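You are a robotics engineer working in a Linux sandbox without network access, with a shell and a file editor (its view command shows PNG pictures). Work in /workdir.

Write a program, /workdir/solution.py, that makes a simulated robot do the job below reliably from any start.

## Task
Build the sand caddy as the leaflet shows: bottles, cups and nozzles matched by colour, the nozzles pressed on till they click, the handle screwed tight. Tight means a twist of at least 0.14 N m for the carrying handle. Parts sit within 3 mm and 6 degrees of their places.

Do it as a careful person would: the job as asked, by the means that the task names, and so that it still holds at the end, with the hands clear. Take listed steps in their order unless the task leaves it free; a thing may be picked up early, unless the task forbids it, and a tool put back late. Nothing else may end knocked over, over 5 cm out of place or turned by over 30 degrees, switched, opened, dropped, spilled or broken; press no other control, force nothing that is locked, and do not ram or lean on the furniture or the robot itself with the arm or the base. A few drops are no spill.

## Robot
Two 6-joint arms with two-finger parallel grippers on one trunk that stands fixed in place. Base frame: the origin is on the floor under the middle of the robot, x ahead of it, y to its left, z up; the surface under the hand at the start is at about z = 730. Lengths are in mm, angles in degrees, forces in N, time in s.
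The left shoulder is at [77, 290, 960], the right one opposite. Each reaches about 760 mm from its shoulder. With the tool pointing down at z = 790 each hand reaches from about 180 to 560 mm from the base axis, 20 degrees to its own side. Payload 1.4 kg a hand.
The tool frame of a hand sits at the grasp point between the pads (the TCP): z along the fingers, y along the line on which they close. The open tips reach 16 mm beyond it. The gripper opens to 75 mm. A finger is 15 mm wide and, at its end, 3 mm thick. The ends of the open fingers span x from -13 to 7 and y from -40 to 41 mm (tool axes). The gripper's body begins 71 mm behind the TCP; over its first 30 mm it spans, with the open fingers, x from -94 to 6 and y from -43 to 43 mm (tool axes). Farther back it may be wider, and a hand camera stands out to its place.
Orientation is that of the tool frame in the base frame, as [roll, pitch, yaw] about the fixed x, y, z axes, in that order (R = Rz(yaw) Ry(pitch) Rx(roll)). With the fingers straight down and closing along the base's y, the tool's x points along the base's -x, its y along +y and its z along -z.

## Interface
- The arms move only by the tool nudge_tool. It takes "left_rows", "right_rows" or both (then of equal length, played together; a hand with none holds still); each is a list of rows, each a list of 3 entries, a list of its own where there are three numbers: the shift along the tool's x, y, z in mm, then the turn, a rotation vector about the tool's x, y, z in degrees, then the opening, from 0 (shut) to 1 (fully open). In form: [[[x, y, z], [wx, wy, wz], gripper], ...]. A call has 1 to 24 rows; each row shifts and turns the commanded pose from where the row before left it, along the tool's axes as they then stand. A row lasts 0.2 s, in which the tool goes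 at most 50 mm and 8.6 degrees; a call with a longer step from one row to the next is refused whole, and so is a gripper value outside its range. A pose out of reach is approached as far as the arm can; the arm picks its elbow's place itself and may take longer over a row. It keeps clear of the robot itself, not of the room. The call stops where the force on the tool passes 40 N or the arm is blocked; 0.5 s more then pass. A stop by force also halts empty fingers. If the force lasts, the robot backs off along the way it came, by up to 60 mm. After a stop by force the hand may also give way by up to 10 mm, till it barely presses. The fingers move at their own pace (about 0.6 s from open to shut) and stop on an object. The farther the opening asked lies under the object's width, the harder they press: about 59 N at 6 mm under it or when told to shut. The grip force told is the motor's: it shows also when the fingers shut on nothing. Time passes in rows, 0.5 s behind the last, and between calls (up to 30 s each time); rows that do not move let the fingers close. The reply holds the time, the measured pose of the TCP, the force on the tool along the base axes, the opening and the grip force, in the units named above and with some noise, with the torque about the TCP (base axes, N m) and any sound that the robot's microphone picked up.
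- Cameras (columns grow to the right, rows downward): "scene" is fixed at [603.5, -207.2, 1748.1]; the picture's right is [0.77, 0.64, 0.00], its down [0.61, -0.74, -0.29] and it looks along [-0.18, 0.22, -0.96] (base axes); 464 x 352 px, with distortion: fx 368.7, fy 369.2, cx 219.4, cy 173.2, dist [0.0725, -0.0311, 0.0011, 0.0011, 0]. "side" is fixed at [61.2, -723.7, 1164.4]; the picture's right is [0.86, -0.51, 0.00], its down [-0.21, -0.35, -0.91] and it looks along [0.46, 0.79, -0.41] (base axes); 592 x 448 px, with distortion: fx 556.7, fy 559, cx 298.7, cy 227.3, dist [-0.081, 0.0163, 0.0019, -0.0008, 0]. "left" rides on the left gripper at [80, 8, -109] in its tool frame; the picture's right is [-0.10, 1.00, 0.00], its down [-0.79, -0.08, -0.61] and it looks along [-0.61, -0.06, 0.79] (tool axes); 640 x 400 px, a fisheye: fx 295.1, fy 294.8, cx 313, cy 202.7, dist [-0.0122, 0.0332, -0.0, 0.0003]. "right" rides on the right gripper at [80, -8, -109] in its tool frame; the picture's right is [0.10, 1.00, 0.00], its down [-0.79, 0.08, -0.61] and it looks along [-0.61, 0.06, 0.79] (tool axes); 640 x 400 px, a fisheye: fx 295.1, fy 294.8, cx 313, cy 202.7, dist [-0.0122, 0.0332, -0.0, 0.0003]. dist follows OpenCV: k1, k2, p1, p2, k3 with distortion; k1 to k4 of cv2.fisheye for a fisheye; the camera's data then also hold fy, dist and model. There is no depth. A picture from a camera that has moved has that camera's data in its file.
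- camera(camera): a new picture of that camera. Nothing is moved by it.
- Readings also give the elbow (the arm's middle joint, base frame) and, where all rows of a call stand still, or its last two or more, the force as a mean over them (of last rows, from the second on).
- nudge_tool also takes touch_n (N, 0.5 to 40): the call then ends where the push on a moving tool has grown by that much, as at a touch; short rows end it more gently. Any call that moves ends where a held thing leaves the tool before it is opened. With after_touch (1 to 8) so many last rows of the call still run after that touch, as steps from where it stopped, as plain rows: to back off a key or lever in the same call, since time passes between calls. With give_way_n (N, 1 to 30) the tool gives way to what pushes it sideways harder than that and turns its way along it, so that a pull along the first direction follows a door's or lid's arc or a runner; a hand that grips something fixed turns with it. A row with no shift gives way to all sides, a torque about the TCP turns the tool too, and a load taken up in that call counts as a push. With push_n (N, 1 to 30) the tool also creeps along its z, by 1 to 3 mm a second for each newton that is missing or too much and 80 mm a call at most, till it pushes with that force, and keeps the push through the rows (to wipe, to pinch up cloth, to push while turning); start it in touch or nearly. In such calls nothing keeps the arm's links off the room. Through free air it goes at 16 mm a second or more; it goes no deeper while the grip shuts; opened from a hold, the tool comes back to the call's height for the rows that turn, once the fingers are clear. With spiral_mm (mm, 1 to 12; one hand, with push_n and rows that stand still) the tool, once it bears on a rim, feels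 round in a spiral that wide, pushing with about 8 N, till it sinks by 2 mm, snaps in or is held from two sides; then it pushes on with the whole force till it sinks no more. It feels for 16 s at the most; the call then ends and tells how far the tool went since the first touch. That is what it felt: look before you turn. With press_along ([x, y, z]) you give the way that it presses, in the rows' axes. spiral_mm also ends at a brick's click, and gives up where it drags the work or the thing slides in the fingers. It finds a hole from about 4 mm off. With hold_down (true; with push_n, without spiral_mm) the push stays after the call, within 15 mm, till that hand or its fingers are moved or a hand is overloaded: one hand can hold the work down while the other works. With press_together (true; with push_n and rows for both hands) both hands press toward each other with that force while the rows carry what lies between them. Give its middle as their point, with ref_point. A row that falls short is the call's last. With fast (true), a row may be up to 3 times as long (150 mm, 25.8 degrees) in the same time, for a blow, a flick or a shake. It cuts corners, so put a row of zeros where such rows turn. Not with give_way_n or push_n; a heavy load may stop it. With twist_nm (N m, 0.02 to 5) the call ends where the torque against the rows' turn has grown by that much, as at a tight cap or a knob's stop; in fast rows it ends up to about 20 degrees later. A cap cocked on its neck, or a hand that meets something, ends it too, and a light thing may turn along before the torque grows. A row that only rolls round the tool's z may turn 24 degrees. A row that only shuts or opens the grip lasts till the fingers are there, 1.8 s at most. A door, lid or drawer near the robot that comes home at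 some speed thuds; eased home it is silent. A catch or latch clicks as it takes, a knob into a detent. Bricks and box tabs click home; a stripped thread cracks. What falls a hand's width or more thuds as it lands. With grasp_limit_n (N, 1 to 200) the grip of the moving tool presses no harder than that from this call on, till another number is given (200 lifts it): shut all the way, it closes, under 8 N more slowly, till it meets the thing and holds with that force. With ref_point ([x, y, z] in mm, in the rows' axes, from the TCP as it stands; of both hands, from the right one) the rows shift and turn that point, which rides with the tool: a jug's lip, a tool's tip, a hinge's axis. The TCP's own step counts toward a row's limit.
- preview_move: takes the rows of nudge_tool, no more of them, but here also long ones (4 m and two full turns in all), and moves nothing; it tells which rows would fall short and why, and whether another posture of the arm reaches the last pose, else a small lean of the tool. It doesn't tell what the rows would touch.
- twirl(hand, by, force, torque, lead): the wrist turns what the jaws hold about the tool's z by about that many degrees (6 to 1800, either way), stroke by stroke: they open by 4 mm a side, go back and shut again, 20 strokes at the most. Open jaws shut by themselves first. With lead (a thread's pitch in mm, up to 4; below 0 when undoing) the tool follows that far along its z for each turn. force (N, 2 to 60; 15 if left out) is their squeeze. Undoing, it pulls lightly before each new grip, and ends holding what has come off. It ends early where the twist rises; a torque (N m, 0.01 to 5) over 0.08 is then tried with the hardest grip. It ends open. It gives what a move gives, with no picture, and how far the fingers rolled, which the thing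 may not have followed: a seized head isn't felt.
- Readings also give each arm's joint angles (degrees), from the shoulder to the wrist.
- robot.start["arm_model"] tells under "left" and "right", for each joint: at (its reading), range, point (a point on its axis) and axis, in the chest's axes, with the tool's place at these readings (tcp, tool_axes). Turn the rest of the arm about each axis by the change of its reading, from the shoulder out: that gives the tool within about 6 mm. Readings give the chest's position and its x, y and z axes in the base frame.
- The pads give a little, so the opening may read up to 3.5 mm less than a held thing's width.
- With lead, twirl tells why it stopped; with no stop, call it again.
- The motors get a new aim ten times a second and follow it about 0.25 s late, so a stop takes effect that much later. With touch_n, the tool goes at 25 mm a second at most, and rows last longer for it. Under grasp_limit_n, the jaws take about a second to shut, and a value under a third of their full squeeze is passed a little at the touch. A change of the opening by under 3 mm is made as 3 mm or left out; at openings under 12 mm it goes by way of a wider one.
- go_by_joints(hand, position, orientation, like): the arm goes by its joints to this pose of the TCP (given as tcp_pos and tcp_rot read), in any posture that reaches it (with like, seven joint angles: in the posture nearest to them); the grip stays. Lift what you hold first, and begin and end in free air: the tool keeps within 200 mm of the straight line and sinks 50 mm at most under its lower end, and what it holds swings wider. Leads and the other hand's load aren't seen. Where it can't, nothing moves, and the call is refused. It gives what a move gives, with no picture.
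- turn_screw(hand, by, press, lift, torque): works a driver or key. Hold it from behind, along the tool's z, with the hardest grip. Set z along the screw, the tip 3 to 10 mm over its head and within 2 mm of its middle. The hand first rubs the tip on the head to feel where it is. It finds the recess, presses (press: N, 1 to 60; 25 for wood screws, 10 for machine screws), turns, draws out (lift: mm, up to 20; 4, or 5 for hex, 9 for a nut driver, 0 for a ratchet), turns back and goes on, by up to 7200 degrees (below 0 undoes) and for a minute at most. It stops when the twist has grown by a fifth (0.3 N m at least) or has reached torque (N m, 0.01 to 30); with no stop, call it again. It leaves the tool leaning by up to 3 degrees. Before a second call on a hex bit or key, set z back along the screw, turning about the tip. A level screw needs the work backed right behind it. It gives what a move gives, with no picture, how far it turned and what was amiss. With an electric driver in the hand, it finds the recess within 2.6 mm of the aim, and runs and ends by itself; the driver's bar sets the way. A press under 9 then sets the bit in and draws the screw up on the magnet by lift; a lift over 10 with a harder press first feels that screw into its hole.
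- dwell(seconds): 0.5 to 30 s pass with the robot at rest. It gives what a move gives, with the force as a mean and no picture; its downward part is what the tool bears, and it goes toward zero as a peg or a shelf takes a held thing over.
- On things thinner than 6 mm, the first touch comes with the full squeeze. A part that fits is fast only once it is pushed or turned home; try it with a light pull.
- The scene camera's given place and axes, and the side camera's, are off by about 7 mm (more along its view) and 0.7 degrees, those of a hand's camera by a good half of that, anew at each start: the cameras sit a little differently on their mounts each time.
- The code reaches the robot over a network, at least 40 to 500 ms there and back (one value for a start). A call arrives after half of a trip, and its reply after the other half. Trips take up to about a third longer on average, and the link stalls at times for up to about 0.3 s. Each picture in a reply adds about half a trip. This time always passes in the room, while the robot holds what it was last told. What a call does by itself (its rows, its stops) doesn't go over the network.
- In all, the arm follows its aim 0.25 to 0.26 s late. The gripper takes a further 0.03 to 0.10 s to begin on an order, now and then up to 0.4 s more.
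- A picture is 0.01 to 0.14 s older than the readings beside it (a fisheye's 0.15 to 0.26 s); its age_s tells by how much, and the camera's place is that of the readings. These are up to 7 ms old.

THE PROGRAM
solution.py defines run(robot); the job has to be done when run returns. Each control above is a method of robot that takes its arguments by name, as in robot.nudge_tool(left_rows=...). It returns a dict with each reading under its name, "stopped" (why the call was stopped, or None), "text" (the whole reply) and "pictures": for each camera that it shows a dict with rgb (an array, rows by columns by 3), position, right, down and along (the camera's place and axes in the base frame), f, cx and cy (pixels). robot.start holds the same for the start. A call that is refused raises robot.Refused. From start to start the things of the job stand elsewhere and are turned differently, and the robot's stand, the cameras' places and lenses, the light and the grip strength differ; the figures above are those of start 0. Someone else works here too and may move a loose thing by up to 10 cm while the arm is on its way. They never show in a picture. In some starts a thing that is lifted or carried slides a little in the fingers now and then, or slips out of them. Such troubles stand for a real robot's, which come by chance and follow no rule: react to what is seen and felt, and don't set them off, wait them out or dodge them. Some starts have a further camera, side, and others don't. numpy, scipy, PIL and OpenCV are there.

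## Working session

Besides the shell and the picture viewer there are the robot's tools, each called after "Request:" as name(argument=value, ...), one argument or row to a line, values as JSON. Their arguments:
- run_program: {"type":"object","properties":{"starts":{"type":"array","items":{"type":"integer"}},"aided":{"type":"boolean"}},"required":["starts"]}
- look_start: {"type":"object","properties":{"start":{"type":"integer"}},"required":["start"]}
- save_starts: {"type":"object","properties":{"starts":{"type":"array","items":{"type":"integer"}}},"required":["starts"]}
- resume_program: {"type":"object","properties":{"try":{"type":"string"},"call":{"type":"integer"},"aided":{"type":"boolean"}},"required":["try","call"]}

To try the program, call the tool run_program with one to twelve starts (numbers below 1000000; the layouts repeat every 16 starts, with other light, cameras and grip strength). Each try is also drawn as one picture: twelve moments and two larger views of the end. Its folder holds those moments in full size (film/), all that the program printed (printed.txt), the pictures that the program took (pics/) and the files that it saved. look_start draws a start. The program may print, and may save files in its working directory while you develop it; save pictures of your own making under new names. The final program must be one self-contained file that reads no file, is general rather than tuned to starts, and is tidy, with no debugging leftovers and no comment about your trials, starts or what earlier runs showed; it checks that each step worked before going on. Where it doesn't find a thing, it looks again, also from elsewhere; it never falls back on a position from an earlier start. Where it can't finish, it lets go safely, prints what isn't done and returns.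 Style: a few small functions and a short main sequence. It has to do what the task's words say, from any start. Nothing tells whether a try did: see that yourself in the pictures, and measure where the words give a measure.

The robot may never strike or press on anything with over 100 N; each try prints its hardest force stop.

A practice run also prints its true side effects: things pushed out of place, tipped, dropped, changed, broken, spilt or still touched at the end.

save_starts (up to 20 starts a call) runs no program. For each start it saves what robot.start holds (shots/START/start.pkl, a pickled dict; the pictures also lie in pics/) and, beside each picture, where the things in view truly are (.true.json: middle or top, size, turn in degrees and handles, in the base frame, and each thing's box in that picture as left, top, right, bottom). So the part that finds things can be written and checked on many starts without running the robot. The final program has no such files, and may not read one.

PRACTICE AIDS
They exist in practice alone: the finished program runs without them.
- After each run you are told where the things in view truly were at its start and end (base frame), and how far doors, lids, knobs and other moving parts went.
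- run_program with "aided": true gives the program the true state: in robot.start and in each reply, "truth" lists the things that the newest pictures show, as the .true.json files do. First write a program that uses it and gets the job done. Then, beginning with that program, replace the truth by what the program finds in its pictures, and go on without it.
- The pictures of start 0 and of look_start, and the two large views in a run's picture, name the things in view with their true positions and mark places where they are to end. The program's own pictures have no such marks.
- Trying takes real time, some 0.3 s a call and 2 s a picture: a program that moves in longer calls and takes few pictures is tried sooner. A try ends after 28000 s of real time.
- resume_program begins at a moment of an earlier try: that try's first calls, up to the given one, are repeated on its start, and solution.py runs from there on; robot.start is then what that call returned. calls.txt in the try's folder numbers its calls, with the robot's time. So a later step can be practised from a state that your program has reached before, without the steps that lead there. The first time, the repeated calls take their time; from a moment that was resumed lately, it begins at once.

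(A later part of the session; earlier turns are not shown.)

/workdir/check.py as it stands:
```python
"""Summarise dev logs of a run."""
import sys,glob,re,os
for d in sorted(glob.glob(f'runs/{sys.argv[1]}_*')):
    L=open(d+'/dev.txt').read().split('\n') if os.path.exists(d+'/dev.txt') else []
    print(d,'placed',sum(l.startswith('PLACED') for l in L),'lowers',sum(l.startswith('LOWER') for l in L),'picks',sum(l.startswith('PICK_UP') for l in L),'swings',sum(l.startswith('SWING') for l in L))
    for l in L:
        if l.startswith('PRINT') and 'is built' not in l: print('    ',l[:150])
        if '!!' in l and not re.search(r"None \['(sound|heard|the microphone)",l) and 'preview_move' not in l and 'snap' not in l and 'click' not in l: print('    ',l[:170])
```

Request:
run_program(
  starts=[7011,7021,7022,7023,7024,7025,7026,7027,7028,7029,7030,7031],
  aided=true,
)

```text
start 7011: the program ran to its end; ended at 946 s after 600 calls; force stops 0; side effects: none; picture: runs/051_start7011/film.png
truly, at the start (base frame, mm): caddy foot middle [491.0, 37.0, 747.0], turned -93.0 degrees; red sand bottle middle [557.0, 235.0, 772.0], turned -139.0 degrees; yellow sand bottle middle [554.0, 423.0, 772.0], turned -64.0 degrees; green sand bottle middle [558.0, 329.0, 772.0], turned -89.0 degrees; blue sand bottle middle [333.0, 336.0, 768.0], turned 150.0 degrees; purple sand bottle middle [472.0, 282.0, 772.0], turned -64.0 degrees; red nozzle middle [544.0, -227.0, 749.0], turned -92.0 degrees; yellow nozzle middle [455.0, -312.0, 749.0], turned -92.0 degrees; green nozzle middle [461.0, -142.0, 749.0], turned -92.0 degrees; blue nozzle middle [460.0, -226.0, 749.0], turned -92.0 degrees; purple nozzle middle [544.0, -142.0, 749.0], turned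 -92.0 degrees; carrying handle middle [541.0, -322.0, 812.0], turned -92.0 degrees; nozzle tray middle [504.0, -231.0, 738.0], turned -92.0 degrees; bottle tray middle [516.0, 329.0, 737.0], turned -89.0 degrees; batik mat middle [730.0, -292.0, 754.0], its own corners [[811.0, -251.0, 731.0], [729.0, -390.0, 733.0], [788.0, -340.0, 754.0], [672.0, -224.0, 731.0]], 22% lying open
truly, at the end (base frame, mm): caddy foot middle [319.0, 19.0, 747.0], turned -88.0 degrees; red sand bottle middle [264.0, 17.0, 782.0], turned 93.0 degrees; yellow sand bottle middle [303.0, -35.0, 782.0], turned -135.0 degrees; green sand bottle middle [365.0, -13.0, 782.0], turned -140.0 degrees; blue sand bottle middle [363.0, 54.0, 782.0], turned 102.0 degrees; purple sand bottle middle [300.0, 72.0, 782.0], turned -106.0 degrees; red nozzle middle [264.0, 17.0, 827.0], turned -84.0 degrees; yellow nozzle middle [303.0, -35.0, 828.0], turned -44.0 degrees; green nozzle middle [365.0, -13.0, 827.0], turned -70.0 degrees; blue nozzle middle [363.0, 54.0, 827.0], turned -74.0 degrees; purple nozzle middle [300.0, 72.0, 827.0], turned -52.0 degrees; carrying handle middle [319.0, 19.0, 829.0], turned -39.0 degrees; bottle tray middle [516.0, 329.0, 737.0], turned -89.0 degrees; nozzle tray middle [504.0, -231.0, 738.0], turned -92.0 degrees
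The sand caddy is built.

start 7021: the program ran to its end; ended at 1099 s after 642 calls; force stops 0; side effects: none; picture: runs/051_start7021/film.png
truly, at the start (base frame, mm): caddy foot middle [446.0, -68.0, 747.0], turned 55.0 degrees; red sand bottle middle [501.0, 116.0, 772.0], turned -140.0 degrees; yellow sand bottle middle [500.0, 304.0, 772.0], turned -65.0 degrees; green sand bottle middle [502.0, 210.0, 772.0], turned -90.0 degrees; blue sand bottle middle [352.0, 256.0, 768.0], turned 27.0 degrees; purple sand bottle middle [416.0, 164.0, 772.0], turned -65.0 degrees; red nozzle middle [487.0, -365.0, 749.0], turned -88.0 degrees; yellow nozzle middle [404.0, -455.0, 749.0], turned -88.0 degrees; green nozzle middle [399.0, -285.0, 749.0], turned -88.0 degrees; blue nozzle middle [403.0, -369.0, 749.0], turned -88.0 degrees; purple nozzle middle [482.0, -281.0, 749.0], turned -88.0 degrees; carrying handle middle [491.0, -460.0, 812.0], turned -88.0 degrees; nozzle tray middle [448.0, -372.0, 738.0], turned -88.0 degrees; bottle tray middle [461.0, 210.0, 737.0], turned -90.0 degrees; teal t-shirt middle [701.0, 295.0, 762.0], its own corners (two of the hem, then the upper outer ends) [[622.0, 291.0, 731.0], [694.0, 299.0, 731.0], [750.0, 197.0, 731.0], [646.0, 372.0, 731.0]], the middle of its top edge [785.0, 273.0, 735.0], 20% lying open
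truly, at the end (base frame, mm): caddy foot middle [316.0, -33.0, 747.0], turned 56.0 degrees; red sand bottle middle [363.0, -65.0, 782.0], turned 127.0 degrees; yellow sand bottle middle [360.0, 2.0, 782.0], turned -110.0 degrees; green sand bottle middle [296.0, 19.0, 782.0], turned -129.0 degrees; blue sand bottle middle [259.0, -36.0, 782.0], turned -23.0 degrees; purple sand bottle middle [300.0, -87.0, 782.0], turned -102.0 degrees; red nozzle middle [363.0, -65.0, 827.0], turned -101.0 degrees; yellow nozzle middle [360.0, 2.0, 828.0], turned -37.0 degrees; green nozzle middle [296.0, 19.0, 827.0], turned -35.0 degrees; blue nozzle middle [259.0, -36.0, 827.0], turned -3.0 degrees; purple nozzle middle [300.0, -87.0, 827.0], turned -48.0 degrees; carrying handle middle [316.0, -33.0, 829.0], turned -21.0 degrees; nozzle tray middle [447.0, -372.0, 738.0], turned -88.0 degrees; bottle tray middle [461.0, 210.0, 737.0], turned -90.0 degrees; batik mat middle [681.0, -392.0, 754.0], its own corners [[761.0, -351.0, 731.0], [679.0, -489.0, 733.0], [738.0, -440.0, 754.0], [622.0, -324.0, 731.0]], 22% lying open
Trying again: the red bottle doesn't slide down
The sand caddy is built.

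start 7022: the program ran to its end; ended at 936 s after 588 calls; force stops 0; side effects: none; picture: runs/051_start7022/film.png
truly, at the start (base frame, mm): caddy foot middle [449.0, -41.0, 747.0], turned 151.0 degrees; red sand bottle middle [503.0, 157.0, 772.0], turned -140.0 degrees; yellow sand bottle middle [505.0, 345.0, 772.0], turned -65.0 degrees; green sand bottle middle [506.0, 251.0, 772.0], turned -90.0 degrees; blue sand bottle middle [227.0, 301.0, 768.0], turned -118.0 degrees; purple sand bottle middle [420.0, 206.0, 772.0], turned -65.0 degrees; red nozzle middle [489.0, -320.0, 749.0], turned -88.0 degrees; yellow nozzle middle [406.0, -410.0, 749.0], turned -88.0 degrees; green nozzle middle [401.0, -240.0, 749.0], turned -88.0 degrees; blue nozzle middle [405.0, -324.0, 749.0], turned -88.0 degrees; purple nozzle middle [483.0, -235.0, 749.0], turned -88.0 degrees; carrying handle middle [492.0, -415.0, 812.0], turned -88.0 degrees; bottle tray middle [464.0, 252.0, 737.0], turned -90.0 degrees; nozzle tray middle [449.0, -327.0, 738.0], turned -88.0 degrees
truly, at the end (base frame, mm): caddy foot middle [317.0, -29.0, 747.0], turned 156.0 degrees; red sand bottle middle [339.0, 22.0, 782.0], turned -167.0 degrees; yellow sand bottle middle [275.0, 8.0, 782.0], turned -144.0 degrees; green sand bottle middle [268.0, -57.0, 782.0], turned 177.0 degrees; blue sand bottle middle [329.0, -83.0, 782.0], turned 84.0 degrees; purple sand bottle middle [372.0, -35.0, 782.0], turned -99.0 degrees; red nozzle middle [339.0, 22.0, 827.0], turned -76.0 degrees; yellow nozzle middle [275.0, 8.0, 828.0], turned -15.0 degrees; green nozzle middle [268.0, -57.0, 827.0], turned -48.0 degrees; blue nozzle middle [329.0, -83.0, 827.0],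 turned -121.0 degrees; purple nozzle middle [372.0, -35.0, 827.0], turned -56.0 degrees; carrying handle middle [317.0, -29.0, 829.0], turned -25.0 degrees; nozzle tray middle [449.0, -327.0, 738.0], turned -88.0 degrees; bottle tray middle [464.0, 252.0, 737.0], turned -90.0 degrees; batik mat middle [680.0, -342.0, 754.0], its own corners [[761.0, -301.0, 731.0], [679.0, -440.0, 733.0], [738.0, -390.0, 754.0], [622.0, -274.0, 731.0]], 22% lying open
The sand caddy is built.

start 7023: the program ran to its end; ended at 908 s after 562 calls; force stops 0; side effects: none; picture: runs/051_start7023/film.png
truly, at the start (base frame, mm): caddy foot middle [458.0, 30.0, 747.0], turned -95.0 degrees; red sand bottle middle [503.0, 227.0, 772.0], turned -140.0 degrees; yellow sand bottle middle [503.0, 415.0, 772.0], turned -65.0 degrees; green sand bottle middle [505.0, 321.0, 772.0], turned -90.0 degrees; blue sand bottle middle [285.0, 365.0, 768.0], turned 141.0 degrees; purple sand bottle middle [419.0, 275.0, 772.0], turned -65.0 degrees; red nozzle middle [483.0, -258.0, 749.0], turned -98.0 degrees; yellow nozzle middle [385.0, -332.0, 749.0], turned -98.0 degrees; green nozzle middle [410.0, -164.0, 749.0], turned -98.0 degrees; blue nozzle middle [399.0, -247.0, 749.0], turned -98.0 degrees; purple nozzle middle [492.0, -173.0, 749.0], turned -98.0 degrees; carrying handle middle [469.0, -352.0, 812.0], turned -98.0 degrees; nozzle tray middle [442.0, -257.0, 738.0], turned -98.0 degrees; bottle tray middle [463.0, 321.0, 737.0], turned -90.0 degrees; caddy leaflet middle [731.0, 48.0, 863.0], turned -100.0 degrees
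truly, at the end (base frame, mm): caddy foot middle [319.0, 19.0, 747.0], turned -93.0 degrees; red sand bottle middle [262.0, 22.0, 782.0], turned 154.0 degrees; yellow sand bottle middle [298.0, -33.0, 782.0], turned -136.0 degrees; green sand bottle middle [362.0, -16.0, 782.0], turned -140.0 degrees; blue sand bottle middle [366.0, 50.0, 782.0], turned 66.0 degrees; purple sand bottle middle [304.0, 73.0, 782.0], turned -105.0 degrees; red nozzle middle [262.0, 22.0, 827.0], turned -88.0 degrees; yellow nozzle middle [298.0, -33.0, 827.0], turned -45.0 degrees; green nozzle middle [362.0, -16.0, 827.0], turned -76.0 degrees; blue nozzle middle [366.0, 50.0, 827.0], turned -57.0 degrees; purple nozzle middle [304.0, 73.0, 827.0], turned -57.0 degrees; carrying handle middle [319.0, 19.0, 829.0], turned -41.0 degrees; bottle tray middle [463.0, 321.0, 737.0], turned -90.0 degrees; nozzle tray middle [442.0, -257.0, 738.0], turned -98.0 degrees; teal t-shirt middle [701.0, 395.0, 762.0], its own corners (two of the hem, then the upper outer ends) [[622.0, 390.0, 731.0], [694.0, 399.0, 731.0], [750.0, 297.0, 731.0], [646.0, 472.0, 731.0]], the middle of its top edge [785.0, 373.0, 735.0], 20% lying open
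The sand caddy is built.

start 7024: the program ran to its end; ended at 784 s after 550 calls; force stops 0; side effects: none; picture: runs/051_start7024/film.png
truly, at the start (base frame, mm): caddy foot middle [512.0, 38.0, 747.0], turned 28.0 degrees; red sand bottle middle [553.0, 227.0, 772.0], turned -140.0 degrees; yellow sand bottle middle [553.0, 415.0, 772.0], turned -65.0 degrees; green sand bottle middle [555.0, 321.0, 772.0], turned -90.0 degrees; blue sand bottle middle [295.0, 350.0, 768.0], turned 129.0 degrees; purple sand bottle middle [469.0, 275.0, 772.0], turned -65.0 degrees; red nozzle middle [532.0, -252.0, 749.0], turned -94.0 degrees; yellow nozzle middle [440.0, -332.0, 749.0], turned -94.0 degrees; green nozzle middle [454.0, -163.0, 749.0], turned -94.0 degrees; blue nozzle middle [448.0, -247.0, 749.0], turned -94.0 degrees; purple nozzle middle [536.0, -167.0, 749.0], turned -94.0 degrees; carrying handle middle [525.0, -347.0, 812.0], turned -94.0 degrees; bottle tray middle [513.0, 321.0, 737.0], turned -90.0 degrees; nozzle tray middle [492.0, -254.0, 738.0], turned -94.0 degrees
truly, at the end (base frame, mm): caddy foot middle [318.0, 23.0, 747.0], turned 26.0 degrees; red sand bottle middle [343.0, -26.0, 782.0], turned -141.0 degrees; yellow sand bottle middle [374.0, 32.0, 782.0], turned -118.0 degrees; green sand bottle middle [327.0, 78.0, 782.0], turned -109.0 degrees; blue sand bottle middle [268.0, 50.0, 782.0], turned 48.0 degrees; purple sand bottle middle [277.0, -16.0, 782.0], turned -117.0 degrees; red nozzle middle [343.0, -26.0, 827.0], turned -95.0 degrees; yellow nozzle middle [374.0, 32.0, 827.0], turned -42.0 degrees; green nozzle middle [327.0, 78.0, 828.0], turned -54.0 degrees; blue nozzle middle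 [268.0, 50.0, 827.0], turned -61.0 degrees; purple nozzle middle [277.0, -16.0, 828.0], turned -56.0 degrees; carrying handle middle [318.0, 23.0, 829.0], turned -35.0 degrees; nozzle tray middle [492.0, -254.0, 738.0], turned -94.0 degrees; bottle tray middle [513.0, 321.0, 737.0], turned -90.0 degrees
The sand caddy is built.

start 7025: the program ran to its end; ended at 819 s after 602 calls; force stops 0; side effects: none; picture: runs/051_start7025/film.png
truly, at the start (base frame, mm): caddy foot middle [526.0, -56.0, 747.0], turned 85.0 degrees; red sand bottle middle [562.0, 167.0, 772.0], turned -137.0 degrees; yellow sand bottle middle [551.0, 354.0, 772.0], turned -62.0 degrees; green sand bottle middle [558.0, 261.0, 772.0], turned -87.0 degrees; blue sand bottle middle [453.0, 319.0, 772.0], turned 74.0 degrees; purple sand bottle middle [475.0, 210.0, 772.0], turned -62.0 degrees; red nozzle middle [553.0, -314.0, 749.0], turned -90.0 degrees; yellow nozzle middle [467.0, -401.0, 749.0], turned -90.0 degrees; green nozzle middle [468.0, -231.0, 749.0], turned -90.0 degrees; blue nozzle middle [469.0, -315.0, 749.0], turned -90.0 degrees; purple nozzle middle [551.0, -229.0, 749.0], turned -90.0 degrees; carrying handle middle [553.0, -409.0, 812.0], turned -90.0 degrees; bottle tray middle [516.0, 258.0, 737.0], turned -87.0 degrees; nozzle tray middle [513.0, -319.0, 738.0], turned -90.0 degrees
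truly, at the end (base frame, mm): caddy foot middle [318.0, -28.0, 747.0], turned 83.0 degrees; red sand bottle middle [373.0, -35.0, 782.0], turned -169.0 degrees; yellow sand bottle middle [341.0, 22.0, 782.0], turned -92.0 degrees; green sand bottle middle [277.0, 10.0, 782.0], turned -175.0 degrees; blue sand bottle middle [268.0, -55.0, 782.0], turned -28.0 degrees; purple sand bottle middle [329.0, -84.0, 782.0], turned -104.0 degrees; red nozzle middle [373.0, -35.0, 828.0], turned -88.0 degrees; yellow nozzle middle [341.0, 22.0, 827.0], turned -9.0 degrees; green nozzle middle [277.0, 10.0, 827.0], turned -45.0 degrees; blue nozzle middle [268.0, -55.0, 828.0], turned -18.0 degrees; purple nozzle middle [329.0, -84.0, 827.0], turned -60.0 degrees; carrying handle middle [318.0, -28.0, 829.0], turned -31.0 degrees; nozzle tray middle [513.0, -319.0, 738.0], turned -90.0 degrees; bottle tray middle [516.0, 258.0, 737.0], turned -87.0 degrees
The sand caddy is built.

start 7026: the program ran to its end; ended at 970 s after 589 calls; force stops 0; side effects: none; picture: runs/051_start7026/film.png
truly, at the start (base frame, mm): caddy foot middle [474.0, 110.0, 747.0], turned -103.0 degrees; red sand bottle middle [499.0, 322.0, 772.0], turned -139.0 degrees; yellow sand bottle middle [495.0, 510.0, 772.0], turned -64.0 degrees; green sand bottle middle [499.0, 416.0, 772.0], turned -89.0 degrees; blue sand bottle middle [438.0, 436.0, 772.0], turned -85.0 degrees; purple sand bottle middle [414.0, 369.0, 772.0], turned -64.0 degrees; red nozzle middle [501.0, -143.0, 749.0], turned -91.0 degrees; yellow nozzle middle [414.0, -229.0, 749.0], turned -91.0 degrees; green nozzle middle [417.0, -59.0, 749.0], turned -91.0 degrees; blue nozzle middle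 [417.0, -143.0, 749.0], turned -91.0 degrees; purple nozzle middle [500.0, -58.0, 749.0], turned -91.0 degrees; carrying handle middle [500.0, -238.0, 812.0], turned -91.0 degrees; nozzle tray middle [461.0, -148.0, 738.0], turned -91.0 degrees; bottle tray middle [457.0, 416.0, 737.0], turned -89.0 degrees; batik mat middle [681.0, -192.0, 754.0], its own corners [[761.0, -151.0, 731.0], [679.0, -290.0, 733.0], [738.0, -240.0, 754.0], [622.0, -124.0, 731.0]], 22% lying open; caddy leaflet middle [711.0, 130.0, 863.0], turned -91.0 degrees
truly, at the end (base frame, mm): caddy foot middle [316.0, 57.0, 747.0], turned -103.0 degrees; red sand bottle middle [262.0, 70.0, 782.0], turned 169.0 degrees; yellow sand bottle middle [287.0, 9.0, 782.0], turned -162.0 degrees; green sand bottle middle [352.0, 14.0, 782.0], turned -168.0 degrees; blue sand bottle middle [368.0, 78.0, 782.0], turned -120.0 degrees; purple sand bottle middle [312.0, 113.0, 782.0], turned -112.0 degrees; red nozzle middle [262.0, 70.0, 827.0], turned -65.0 degrees; yellow nozzle middle [287.0, 9.0, 827.0], turned -48.0 degrees; green nozzle middle [352.0, 14.0, 828.0], turned -34.0 degrees; blue nozzle middle [368.0, 78.0, 827.0], turned -59.0 degrees; purple nozzle middle [312.0, 113.0, 827.0], turned -58.0 degrees; carrying handle middle [316.0, 57.0, 829.0], turned -41.0 degrees; bottle tray middle [457.0, 416.0, 737.0], turned -89.0 degrees; nozzle tray middle [456.0, -154.0, 738.0], turned -88.0 degrees
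The sand caddy is built.

start 7027: the program ran to its end; ended at 766 s after 570 calls; force stops 0; side effects: none; picture: runs/051_start7027/film.png
truly, at the start (base frame, mm): caddy foot middle [491.0, 37.0, 747.0], turned -93.0 degrees; red sand bottle middle [557.0, 235.0, 772.0], turned -139.0 degrees; yellow sand bottle middle [554.0, 423.0, 772.0], turned -64.0 degrees; green sand bottle middle [558.0, 329.0, 772.0], turned -89.0 degrees; blue sand bottle middle [333.0, 336.0, 768.0], turned 150.0 degrees; purple sand bottle middle [472.0, 282.0, 772.0], turned -64.0 degrees; red nozzle middle [544.0, -227.0, 749.0], turned -92.0 degrees; yellow nozzle middle [455.0, -312.0, 749.0], turned -92.0 degrees; green nozzle middle [461.0, -142.0, 749.0], turned -92.0 degrees; blue nozzle middle [460.0, -226.0, 749.0], turned -92.0 degrees; purple nozzle middle [544.0, -142.0, 749.0], turned -92.0 degrees; carrying handle middle [541.0, -322.0, 812.0], turned -92.0 degrees; bottle tray middle [516.0, 329.0, 737.0], turned -89.0 degrees; nozzle tray middle [504.0, -231.0, 738.0], turned -92.0 degrees
truly, at the end (base frame, mm): caddy foot middle [319.0, 19.0, 747.0], turned -88.0 degrees; red sand bottle middle [263.0, 17.0, 782.0], turned 152.0 degrees; yellow sand bottle middle [303.0, -34.0, 782.0], turned -134.0 degrees; green sand bottle middle [364.0, -13.0, 782.0], turned -140.0 degrees; blue sand bottle middle [363.0, 52.0, 782.0], turned 103.0 degrees; purple sand bottle middle [299.0, 71.0, 782.0], turned -106.0 degrees; red nozzle middle [263.0, 17.0, 827.0], turned -84.0 degrees; yellow nozzle middle [303.0, -34.0, 827.0], turned -44.0 degrees; green nozzle middle [364.0, -13.0, 827.0], turned -70.0 degrees; blue nozzle middle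 [363.0, 52.0, 827.0], turned -73.0 degrees; purple nozzle middle [299.0, 71.0, 827.0], turned -52.0 degrees; carrying handle middle [319.0, 19.0, 829.0], turned -39.0 degrees; bottle tray middle [516.0, 329.0, 737.0], turned -89.0 degrees; nozzle tray middle [504.0, -231.0, 738.0], turned -92.0 degrees
The sand caddy is built.

start 7028: the program ran to its end; ended at 1021 s after 629 calls; force stops 0; side effects: none; picture: runs/051_start7028/film.png
truly, at the start (base frame, mm): caddy foot middle [492.0, 107.0, 747.0], turned -105.0 degrees; red sand bottle middle [542.0, 311.0, 772.0], turned -142.0 degrees; yellow sand bottle middle [550.0, 498.0, 772.0], turned -67.0 degrees; green sand bottle middle [548.0, 404.0, 772.0], turned -92.0 degrees; blue sand bottle middle [449.0, 445.0, 772.0], turned 112.0 degrees; purple sand bottle middle [460.0, 362.0, 772.0], turned -67.0 degrees; red nozzle middle [554.0, -173.0, 749.0], turned -91.0 degrees; yellow nozzle middle [467.0, -259.0, 749.0], turned -91.0 degrees; green nozzle middle [471.0, -89.0, 749.0], turned -91.0 degrees; blue nozzle middle [470.0, -173.0, 749.0], turned -91.0 degrees; purple nozzle middle [554.0, -88.0, 749.0], turned -91.0 degrees; carrying handle middle [552.0, -268.0, 812.0], turned -91.0 degrees; bottle tray middle [506.0, 406.0, 737.0], turned -92.0 degrees; nozzle tray middle [514.0, -178.0, 738.0], turned -91.0 degrees
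truly, at the end (base frame, mm): caddy foot middle [322.0, 59.0, 747.0], turned -101.0 degrees; red sand bottle middle [266.0, 70.0, 782.0], turned 129.0 degrees; yellow sand bottle middle [294.0, 10.0, 782.0], turned -159.0 degrees; green sand bottle middle [359.0, 17.0, 782.0], turned -166.0 degrees; blue sand bottle middle [372.0, 83.0, 782.0], turned 57.0 degrees; purple sand bottle middle [314.0, 114.0, 782.0], turned -113.0 degrees; red nozzle middle [266.0, 70.0, 827.0], turned -83.0 degrees; yellow nozzle middle [294.0, 10.0, 827.0], turned -42.0 degrees; green nozzle middle [359.0, 18.0, 828.0], turned -72.0 degrees; blue nozzle middle [372.0, 83.0, 827.0], turned -56.0 degrees; purple nozzle middle [314.0, 114.0, 827.0], turned -54.0 degrees; carrying handle middle [322.0, 59.0, 829.0], turned -40.0 degrees; bottle tray middle [506.0, 406.0, 737.0], turned -92.0 degrees; nozzle tray middle [514.0, -178.0, 738.0], turned -91.0 degrees
Stopped: the hand was stopped in a stroke. Not put on: nothing.

start 7029: the program ran to its end; ended at 828 s after 591 calls; force stops 0; side effects: none; picture: runs/051_start7029/film.png
truly, at the start (base frame, mm): caddy foot middle [443.0, -34.0, 747.0], turned -80.0 degrees; red sand bottle middle [507.0, 167.0, 772.0], turned -139.0 degrees; yellow sand bottle middle [505.0, 355.0, 772.0], turned -64.0 degrees; green sand bottle middle [508.0, 261.0, 772.0], turned -89.0 degrees; blue sand bottle middle [339.0, 346.0, 768.0], turned 129.0 degrees; purple sand bottle middle [423.0, 214.0, 772.0], turned -64.0 degrees; red nozzle middle [505.0, -325.0, 749.0], turned -93.0 degrees; yellow nozzle middle [414.0, -407.0, 749.0], turned -93.0 degrees; green nozzle middle [425.0, -237.0, 749.0], turned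 -93.0 degrees; blue nozzle middle [421.0, -321.0, 749.0], turned -93.0 degrees; purple nozzle middle [508.0, -240.0, 749.0], turned -93.0 degrees; carrying handle middle [500.0, -420.0, 812.0], turned -93.0 degrees; nozzle tray middle [465.0, -328.0, 738.0], turned -93.0 degrees; bottle tray middle [466.0, 261.0, 737.0], turned -89.0 degrees; batik mat middle [680.0, -342.0, 754.0], its own corners [[761.0, -301.0, 731.0], [679.0, -440.0, 733.0], [738.0, -390.0, 754.0], [622.0, -274.0, 731.0]], 22% lying open; caddy leaflet middle [682.0, -4.0, 863.0], turned -88.0 degrees
truly, at the end (base frame, mm): caddy foot middle [320.0, -21.0, 747.0], turned -84.0 degrees; red sand bottle middle [263.0, -26.0, 782.0], turned 160.0 degrees; yellow sand bottle middle [308.0, -76.0, 782.0], turned -127.0 degrees; green sand bottle middle [368.0, -48.0, 782.0], turned -132.0 degrees; blue sand bottle middle [362.0, 17.0, 782.0], turned 78.0 degrees; purple sand bottle middle [296.0, 30.0, 782.0], turned -100.0 degrees; red nozzle middle [263.0, -26.0, 827.0], turned -74.0 degrees; yellow nozzle middle [308.0, -76.0, 827.0], turned -32.0 degrees; green nozzle middle [368.0, -48.0, 827.0], turned -62.0 degrees; blue nozzle middle [362.0, 17.0, 827.0], turned -61.0 degrees; purple nozzle middle [296.0, 30.0, 827.0], turned -45.0 degrees; carrying handle middle [320.0, -21.0, 829.0], turned -28.0 degrees; nozzle tray middle [465.0, -328.0, 738.0], turned -93.0 degrees; bottle tray middle [466.0, 261.0, 737.0], turned -89.0 degrees; batik mat middle [680.0, -342.0, 754.0], its own corners [[761.0, -301.0, 731.0], [679.0, -440.0, 733.0], [738.0, -390.0, 754.0], [622.0, -274.0, 731.0]], 22% lying open
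The sand caddy is built.

start 7030: the program ran to its end; ended at 834 s after 598 calls; force stops 0; side effects: none; picture: runs/051_start7030/film.png
truly, at the start (base frame, mm): caddy foot middle [461.0, 25.0, 747.0], turned -76.0 degrees; red sand bottle middle [503.0, 227.0, 772.0], turned -140.0 degrees; yellow sand bottle middle [503.0, 415.0, 772.0], turned -65.0 degrees; green sand bottle middle [505.0, 321.0, 772.0], turned -90.0 degrees; blue sand bottle middle [311.0, 332.0, 768.0], turned -59.0 degrees; purple sand bottle middle [419.0, 275.0, 772.0], turned -65.0 degrees; red nozzle middle [483.0, -246.0, 749.0], turned -97.0 degrees; yellow nozzle middle [387.0, -321.0, 749.0], turned -97.0 degrees; green nozzle middle [409.0, -152.0, 749.0], turned -97.0 degrees; blue nozzle middle [400.0, -236.0, 749.0], turned -97.0 degrees; purple nozzle middle [492.0, -161.0, 749.0], turned -97.0 degrees; carrying handle middle [471.0, -340.0, 812.0], turned -97.0 degrees; nozzle tray middle [443.0, -245.0, 738.0], turned -97.0 degrees; bottle tray middle [463.0, 321.0, 737.0], turned -90.0 degrees; batik mat middle [681.0, -292.0, 754.0], its own corners [[761.0, -251.0, 731.0], [679.0, -390.0, 733.0], [738.0, -340.0, 754.0], [622.0, -224.0, 731.0]], 22% lying open
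truly, at the end (base frame, mm): caddy foot middle [315.0, 27.0, 747.0], turned -73.0 degrees; red sand bottle middle [261.0, 12.0, 782.0], turned 114.0 degrees; yellow sand bottle middle [313.0, -28.0, 782.0], turned -132.0 degrees; green sand bottle middle [367.0, 8.0, 782.0], turned -137.0 degrees; blue sand bottle middle [347.0, 72.0, 782.0], turned -106.0 degrees; purple sand bottle middle [282.0, 73.0, 782.0], turned -106.0 degrees; red nozzle middle [261.0, 12.0, 827.0], turned -67.0 degrees; yellow nozzle middle [313.0, -28.0, 827.0], turned -46.0 degrees; green nozzle middle [367.0, 8.0, 827.0], turned -75.0 degrees; blue nozzle middle [347.0, 72.0, 827.0], turned -55.0 degrees; purple nozzle middle [282.0, 73.0, 828.0], turned -55.0 degrees; carrying handle middle [315.0, 27.0, 829.0], turned -39.0 degrees; nozzle tray middle [443.0, -245.0, 738.0], turned -97.0 degrees; bottle tray middle [463.0, 321.0, 737.0], turned -90.0 degrees; batik mat middle [681.0, -292.0, 754.0], its own corners [[761.0, -251.0, 731.0], [679.0, -390.0, 733.0], [738.0, -340.0, 754.0], [622.0, -224.0, 731.0]], 22% lying open
The sand caddy is built.

start 7031: the program ran to its end; ended at 815 s after 620 calls; force stops 0; side effects: none; picture: runs/051_start7031/film.png
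truly, at the start (base frame, mm): caddy foot middle [453.0, -96.0, 747.0], turned 148.0 degrees; red sand bottle middle [503.0, 127.0, 772.0], turned -140.0 degrees; yellow sand bottle middle [503.0, 315.0, 772.0], turned -65.0 degrees; green sand bottle middle [505.0, 221.0, 772.0], turned -90.0 degrees; blue sand bottle middle [278.0, 258.0, 768.0], turned 77.0 degrees; purple sand bottle middle [419.0, 175.0, 772.0], turned -65.0 degrees; red nozzle middle [486.0, -373.0, 749.0], turned -94.0 degrees; yellow nozzle middle [394.0, -453.0, 749.0], turned -94.0 degrees; green nozzle middle [407.0, -284.0, 749.0], turned -94.0 degrees; blue nozzle middle [402.0, -368.0, 749.0], turned -94.0 degrees; purple nozzle middle [490.0, -288.0, 749.0], turned -94.0 degrees; carrying handle middle [479.0, -467.0, 812.0], turned -94.0 degrees; bottle tray middle [463.0, 221.0, 737.0], turned -90.0 degrees; nozzle tray middle [446.0, -375.0, 738.0], turned -94.0 degrees; teal t-shirt middle [701.0, 295.0, 762.0], its own corners (two of the hem, then the upper outer ends) [[622.0, 290.0, 731.0], [694.0, 299.0, 731.0], [750.0, 197.0, 731.0], [646.0, 372.0, 731.0]], the middle of its top edge [785.0, 273.0, 735.0], 20% lying open
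truly, at the end (base frame, mm): caddy foot middle [320.0, -38.0, 747.0], turned 148.0 degrees; red sand bottle middle [348.0, 10.0, 782.0], turned -164.0 degrees; yellow sand bottle middle [284.0, 6.0, 782.0], turned -160.0 degrees; green sand bottle middle [267.0, -57.0, 782.0], turned 180.0 degrees; blue sand bottle middle [323.0, -94.0, 782.0], turned 96.0 degrees; purple sand bottle middle [373.0, -51.0, 782.0], turned -93.0 degrees; red nozzle middle [348.0, 10.0, 827.0], turned -97.0 degrees; yellow nozzle middle [284.0, 6.0, 828.0], turned -16.0 degrees; green nozzle middle [267.0, -57.0, 827.0], turned -48.0 degrees; blue nozzle middle [323.0, -94.0, 827.0], turned -25.0 degrees; purple nozzle middle [373.0, -51.0, 827.0], turned -57.0 degrees; carrying handle middle [320.0, -38.0, 829.0], turned -28.0 degrees; nozzle tray middle [446.0, -375.0, 738.0], turned -94.0 degrees; bottle tray middle [463.0, 221.0, 737.0], turned -90.0 degrees
The sand caddy is built.
```

```bash
cd /workdir; python3 check.py 051 | cut -c1-260; grep -E "SWING|!!|PRINT" runs/051_start7028/dev.txt | tail -12 | cut -c1-330; grep -B22 "doesn't slide" runs/051_start7021/dev.txt | grep -E "LOWER|fit|PRINT" | cut -c1-200
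```

```text
runs/051_start7011 placed 11 lowers 30 picks 11 swings 33
runs/051_start7021 placed 11 lowers 35 picks 12 swings 33
     PRINT Trying again: the red bottle doesn't slide down
runs/051_start7022 placed 11 lowers 25 picks 12 swings 31
runs/051_start7023 placed 11 lowers 24 picks 11 swings 31
runs/051_start7024 placed 11 lowers 28 picks 11 swings 33
runs/051_start7025 placed 11 lowers 28 picks 12 swings 31
runs/051_start7026 placed 11 lowers 25 picks 11 swings 34
runs/051_start7027 placed 11 lowers 24 picks 11 swings 33
runs/051_start7028 placed 10 lowers 30 picks 11 swings 33
        !! 626 nudge_tool stopped in row 4 (right hand): the held thing left the tool; the commanded pose is now the measured one ['stopped in row 4 (right hand): the held thi
     PRINT Stopped: the hand was stopped in a stroke. Not put on: nothing.
runs/051_start7029 placed 11 lowers 33 picks 11 swings 31
runs/051_start7030 placed 11 lowers 28 picks 11 swings 34
runs/051_start7031 placed 11 lowers 34 picks 11 swings 31
SWING -45 call 603 miss [-2.5  -0.79  3.69] F [-2.2 -2.9  2.4] T [ 0.23 -0.05  0.06] open 33.0 20.8
SWING -90 call 604 miss [-2.57  0.57  3.74] F [-3.1 -2.   2.5] T [ 0.24 -0.14 -0.01] open 33.0 20.6
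SWING 90 call 607 miss [-1.26 -0.19 -5.02] F [ 1.3  0.6 -0.9] T [-0.01 -0.01 -0.04] open 51.9 0.1
SWING 45 call 613 miss [-0.65 -0.18  5.  ] F [ 0.  -1.7 -0.1] T [-0.06  0.3   0.  ] open 33.0 20.1
SWING 0 call 614 miss [-0.79 -0.56  4.65] F [-1.  -1.3  2.7] T [-0.1   0.08  0.05] open 33.0 20.5
SWING -45 call 615 miss [-1.4  -0.85  4.47] F [-1.8 -0.4  2.6] T [ 0.04 -0.03  0.06] open 33.0 20.3
SWING -90 call 616 miss [-1.64 -0.39  4.28] F [0.7 1.7 5.6] T [ 0.06 -0.02  0.19] open 33.0 20.7
SWING 90 call 619 miss [-1.69 -1.2  -6.15] F [ 0.6  0.3 -1.1] T [-0.01 -0.03 -0.01] open 51.9 0.1
SWING 45 call 624 miss [-0.39  4.03  1.86] F [ 0.  -1.5  0.7] T [-0.08  0.17  0.21] open 33.0 20.6
SWING 0 call 625 miss [ 8.83 11.17  2.11] F [-1.1 -0.4  0.4] T [0.01 0.04 0.02] open 27.9 20.1
   !! 626 nudge_tool stopped in row 4 (right hand): the held thing left the tool; the commanded pose is now the measured one ['stopped in row 4 (right hand): the held thing left the tool; the commanded pose is now the measured one']
PRINT Stopped: the hand was stopped in a stroke. Not put on: nothing.
   fit 50 call 256 red bottle:0.81 foot:0.84 moved [-0.63 -0.09  1.14 -0.85 -0.58  0.07 -0.6  -0.01] pass [ 0.01 -0.01 -0.14] 0.1s
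   fit 51 call 259 red bottle:0.71 foot:0.77 moved [-0.15 -0.08  0.28 -0.05 -0.21 -0.37  0.59 -0.05] pass [-0.13  0.06 -0.42] 0.1s
LOWER red bottle call 266 aim [-0.   5.  17.4] at [-2.25  1.18 13.71] sunk 3.72 lean 0.4 F [-0.4 -1.6 -0.2]
LOWER red bottle call 271 aim [-0.5 -0.  17.4] at [-3.2  -1.49  9.7 ] sunk 7.75 lean 0.8 F [ 0.8 -0.6 -0.3]
PRINT Trying again: the red bottle doesn't slide down
```

```bash
cd /workdir && ls *.py | tr '\n' ' '; grep -l -E "twist_nm|twirl" *.py; cat > twists.py <<'EOF'
import sys,glob,re,numpy as np
pre=[]
for r in sys.argv[1:]:
  for d in sorted(glob.glob(f'runs/{r}_*')):
    try: L=[l for l in open(d+'/dev.txt') if l.startswith('SWING')]
    except: continue
    rows=[]
    for l in L:
        m=re.match(r'SWING (\S+) call \d+ miss \[(.*?)\] F \[(.*?)\] T \[(.*?)\] open (\S+) (\S+)',l)
        rows.append((float(m[1]),np.array(m[2].split(),float),float(m[4].split()[2]),float(m[5]),float(m[6])))
    rows=[x for x in rows if x[0]!=90]
    if not rows: continue
    t=np.array([x[2] for x in rows]); med=np.median(t); pre+=list(t[:-4]-med)
    print(d[5:],len(t),f'med {med:.2f} max before {t[:-4].max():.2f} last',t[-4:],'sq',rows[-1][4],'open',rows[-1][3],'miss',np.hypot(*rows[-1][1][:2]).round(1))
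print(np.percentile(pre,[0,1,10,50,90,99,100]))
EOF
python3 twists.py 038 039 040 050 051
```

```text
build.py chaos.py check.py core.py dbg.py dev.py devlib.py dip.py dump.py e1.py e2.py edit.py exp1.py exp10.py exp11.py exp12.py exp14.py exp15.py exp2.py exp3.py exp4.py exp5.py exp6.py exp7.py exp8.py exp9.py full.py geo.py kin.py lowers.py mont.py mover.py offline.py peek.py probe.py slipres.py solution.py solution_full_stub.py t1.py t10.py t11.py t12.py t13.py t14.py t15.py t16.py t17.py t18.py t19.py t2.py t20.py t21.py t22.py t23.py t24.py t25.py t26.py t27.py t28.py t29.py t3.py t30.py t31.py t32.py t33.py t34.py t35.py t35b.py t35c.py t36.py t37.py t4.py t40.py t41.py t42.py t43.py t44.py t45.py t46.py t47.py t48.py t49.py t5.py t50.py t51.py t6.py t7.py t8.py t9.py vis0.py vis1.py exp8.py
038_start200 26 med 0.05 max before 0.09 last [0.05 0.17 0.33 0.21] sq 20.0 open 33.0 miss 2.5
038_start201 26 med 0.05 max before 0.10 last [0.01 0.22 0.35 0.33] sq 20.5 open 32.9 miss 2.1
038_start202 26 med 0.04 max before 0.10 last [0.04 0.2  0.35 0.32] sq 19.2 open 33.2 miss 2.1
038_start203 26 med 0.04 max before 0.08 last [0.02 0.2  0.28 0.35] sq 20.8 open 33.1 miss 0.6
038_start204 25 med 0.06 max before 0.10 last [0.05 0.08 0.24 0.3 ] sq 21.3 open 32.9 miss 1.7
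038_start205 25 med 0.04 max before 0.08 last [0.04 0.04 0.24 0.32] sq 21.1 open 33.0 miss 1.5
038_start206 25 med 0.05 max before 0.09 last [0.04 0.06 0.31 0.29] sq 22.1 open 33.0 miss 1.3
038_start207 26 med 0.05 max before 0.08 last [0.06 0.22 0.28 0.31] sq 19.4 open 33.1 miss 1.0
038_start208 26 med 0.04 max before 0.07 last [0.04 0.2  0.29 0.35] sq 21.5 open 33.1 miss 1.1
038_start209 26 med 0.04 max before 0.08 last [0.03 0.2  0.28 0.34] sq 21.1 open 33.1 miss 1.2
038_start210 25 med 0.05 max before 0.07 last [0.08 0.06 0.23 0.3 ] sq 21.6 open 33.1 miss 1.8
038_start211 26 med 0.05 max before 0.08 last [0.   0.16 0.23 0.3 ] sq 19.8 open 33.0 miss 1.0
039_start212 25 med 0.04 max before 0.09 last [-0.01  0.02  0.28  0.36] sq 19.1 open 32.9 miss 1.4
039_start213 25 med 0.04 max before 0.10 last [0.02 0.06 0.22 0.26] sq 19.5 open 33.2 miss 1.5
039_start214 25 med 0.04 max before 0.08 last [0.05 0.02 0.29 0.21] sq 20.5 open 33.0 miss 2.0
039_start215 26 med 0.05 max before 0.08 last [0.04 0.17 0.27 0.3 ] sq 19.8 open 33.0 miss 1.9
039_start216 25 med 0.04 max before 0.10 last [0.06 0.03 0.25 0.33] sq 20.3 open 33.1 miss 1.6
039_start217 25 med 0.03 max before 0.11 last [0.1  0.07 0.25 0.32] sq 21.4 open 33.0 miss 1.0
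039_start218 25 med 0.04 max before 0.07 last [0.07 0.03 0.24 0.33] sq 19.5 open 32.9 miss 1.2
039_start219 26 med 0.04 max before 0.06 last [0.03 0.19 0.26 0.35] sq 20.0 open 33.0 miss 1.6
039_start220 25 med 0.04 max before 0.06 last [0.07 0.05 0.29 0.28] sq 20.1 open 33.0 miss 2.0
039_start221 26 med 0.04 max before 0.09 last [-0.03  0.21  0.33  0.31] sq 21.2 open 32.9 miss 1.8
039_start222 25 med 0.05 max before 0.12 last [0.03 0.03 0.3  0.29] sq 19.7 open 33.0 miss 1.5
039_start223 27 med 0.05 max before 0.10 last [0.19 0.22 0.26 0.22] sq 18.8 open 33.0 miss 1.4
040_start1 25 med 0.04 max before 0.08 last [0.02 0.08 0.29 0.17] sq 21.4 open 32.9 miss 1.4
040_start7001 26 med 0.06 max before 0.08 last [0.02 0.2  0.24 0.31] sq 20.4 open 32.9 miss 1.1
040_start7002 26 med 0.04 max before 0.10 last [0.06 0.21 0.34 0.24] sq 19.4 open 33.1 miss 2.9
040_start7003 26 med 0.05 max before 0.09 last [0.1  0.2  0.28 0.37] sq 20.1 open 33.1 miss 1.2
040_start7004 25 med 0.04 max before 0.07 last [0.08 0.01 0.25 0.33] sq 20.0 open 33.0 miss 2.0
040_start7005 25 med 0.04 max before 0.06 last [0.04 0.07 0.3  0.33] sq 20.4 open 32.9 miss 2.1
040_start7006 25 med 0.05 max before 0.10 last [0.09 0.06 0.26 0.26] sq 19.7 open 33.1 miss 1.6
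040_start7007 25 med 0.04 max before 0.07 last [0.04 0.01 0.21 0.24] sq 21.1 open 32.9 miss 1.8
040_start7008 25 med 0.02 max before 0.07 last [0.   0.01 0.2  0.28] sq 22.4 open 33.0 miss 2.1
040_start7010 25 med 0.04 max before 0.07 last [0.08 0.01 0.23 0.22] sq 20.0 open 33.1 miss 2.8
050_start113 25 med 0.04 max before 0.09 last [0.04 0.06 0.23 0.29] sq 21.3 open 32.9 miss 2.2
050_start116 25 med 0.04 max before 0.08 last [0.02 0.05 0.27 0.24] sq 20.0 open 32.9 miss 1.4
050_start7012 25 med 0.04 max before 0.07 last [0.   0.06 0.23 0.28] sq 20.9 open 33.1 miss 1.5
050_start7013 26 med 0.06 max before 0.10 last [0.03 0.19 0.34 0.19] sq 22.3 open 32.9 miss 0.1
050_start7014 26 med 0.05 max before 0.08 last [0.05 0.19 0.25 0.34] sq 20.7 open 33.0 miss 1.9
050_start7015 26 med 0.05 max before 0.08 last [0.05 0.2  0.25 0.37] sq 20.9 open 33.0 miss 1.9
050_start7016 25 med 0.03 max before 0.12 last [0.01 0.02 0.23 0.33] sq 20.1 open 33.0 miss 2.1
050_start7017 26 med 0.04 max before 0.10 last [0.04 0.21 0.22 0.17] sq 20.3 open 32.1 miss 8.6
050_start7018 26 med 0.06 max before 0.10 last [0.02 0.19 0.3  0.22] sq 18.4 open 33.1 miss 1.1
050_start7019 26 med 0.05 max before 0.08 last [0.03 0.21 0.26 0.28] sq 18.8 open 33.1 miss 1.0
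050_start7020 25 med 0.05 max before 0.08 last [0.04 0.08 0.23 0.34] sq 19.7 open 33.0 miss 1.4
051_start7011 26 med 0.04 max before 0.07 last [0.06 0.21 0.22 0.29] sq 20.3 open 33.2 miss 0.7
051_start7021 26 med 0.05 max before 0.08 last [0.06 0.2  0.28 0.2 ] sq 20.9 open 33.0 miss 2.4
051_start7022 25 med 0.04 max before 0.08 last [0.   0.03 0.31 0.13] sq 19.0 open 33.2 miss 0.7
051_start7023 25 med 0.04 max before 0.08 last [0.03 0.05 0.22 0.25] sq 20.4 open 33.1 miss 2.2
051_start7024 26 med 0.04 max before 0.07 last [0.03 0.17 0.36 0.37] sq 21.7 open 33.0 miss 2.2
051_start7025 25 med 0.05 max before 0.08 last [0.05 0.   0.25 0.25] sq 22.2 open 33.1 miss 1.4
051_start7026 27 med 0.05 max before 0.08 last [0.21 0.22 0.29 0.27] sq 19.2 open 33.1 miss 0.9
051_start7027 26 med 0.05 max before 0.10 last [0.05 0.19 0.26 0.36] sq 20.5 open 32.9 miss 3.7
051_start7028 26 med 0.05 max before 0.08 last [0.06 0.19 0.21 0.02] sq 20.1 open 27.9 miss 14.2
051_start7029 25 med 0.04 max before 0.08 last [0.05 0.04 0.25 0.35] sq 19.6 open 33.1 miss 1.4
051_start7030 27 med 0.05 max before 0.09 last [0.19 0.18 0.34 0.15] sq 22.0 open 33.1 miss 2.5
051_start7031 25 med 0.04 max before 0.08 last [0.04 0.07 0.25 0.2 ] sq 19.0 open 33.0 miss 1.2
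[-0.11  -0.06  -0.035  0.     0.03   0.05   0.09 ]
```

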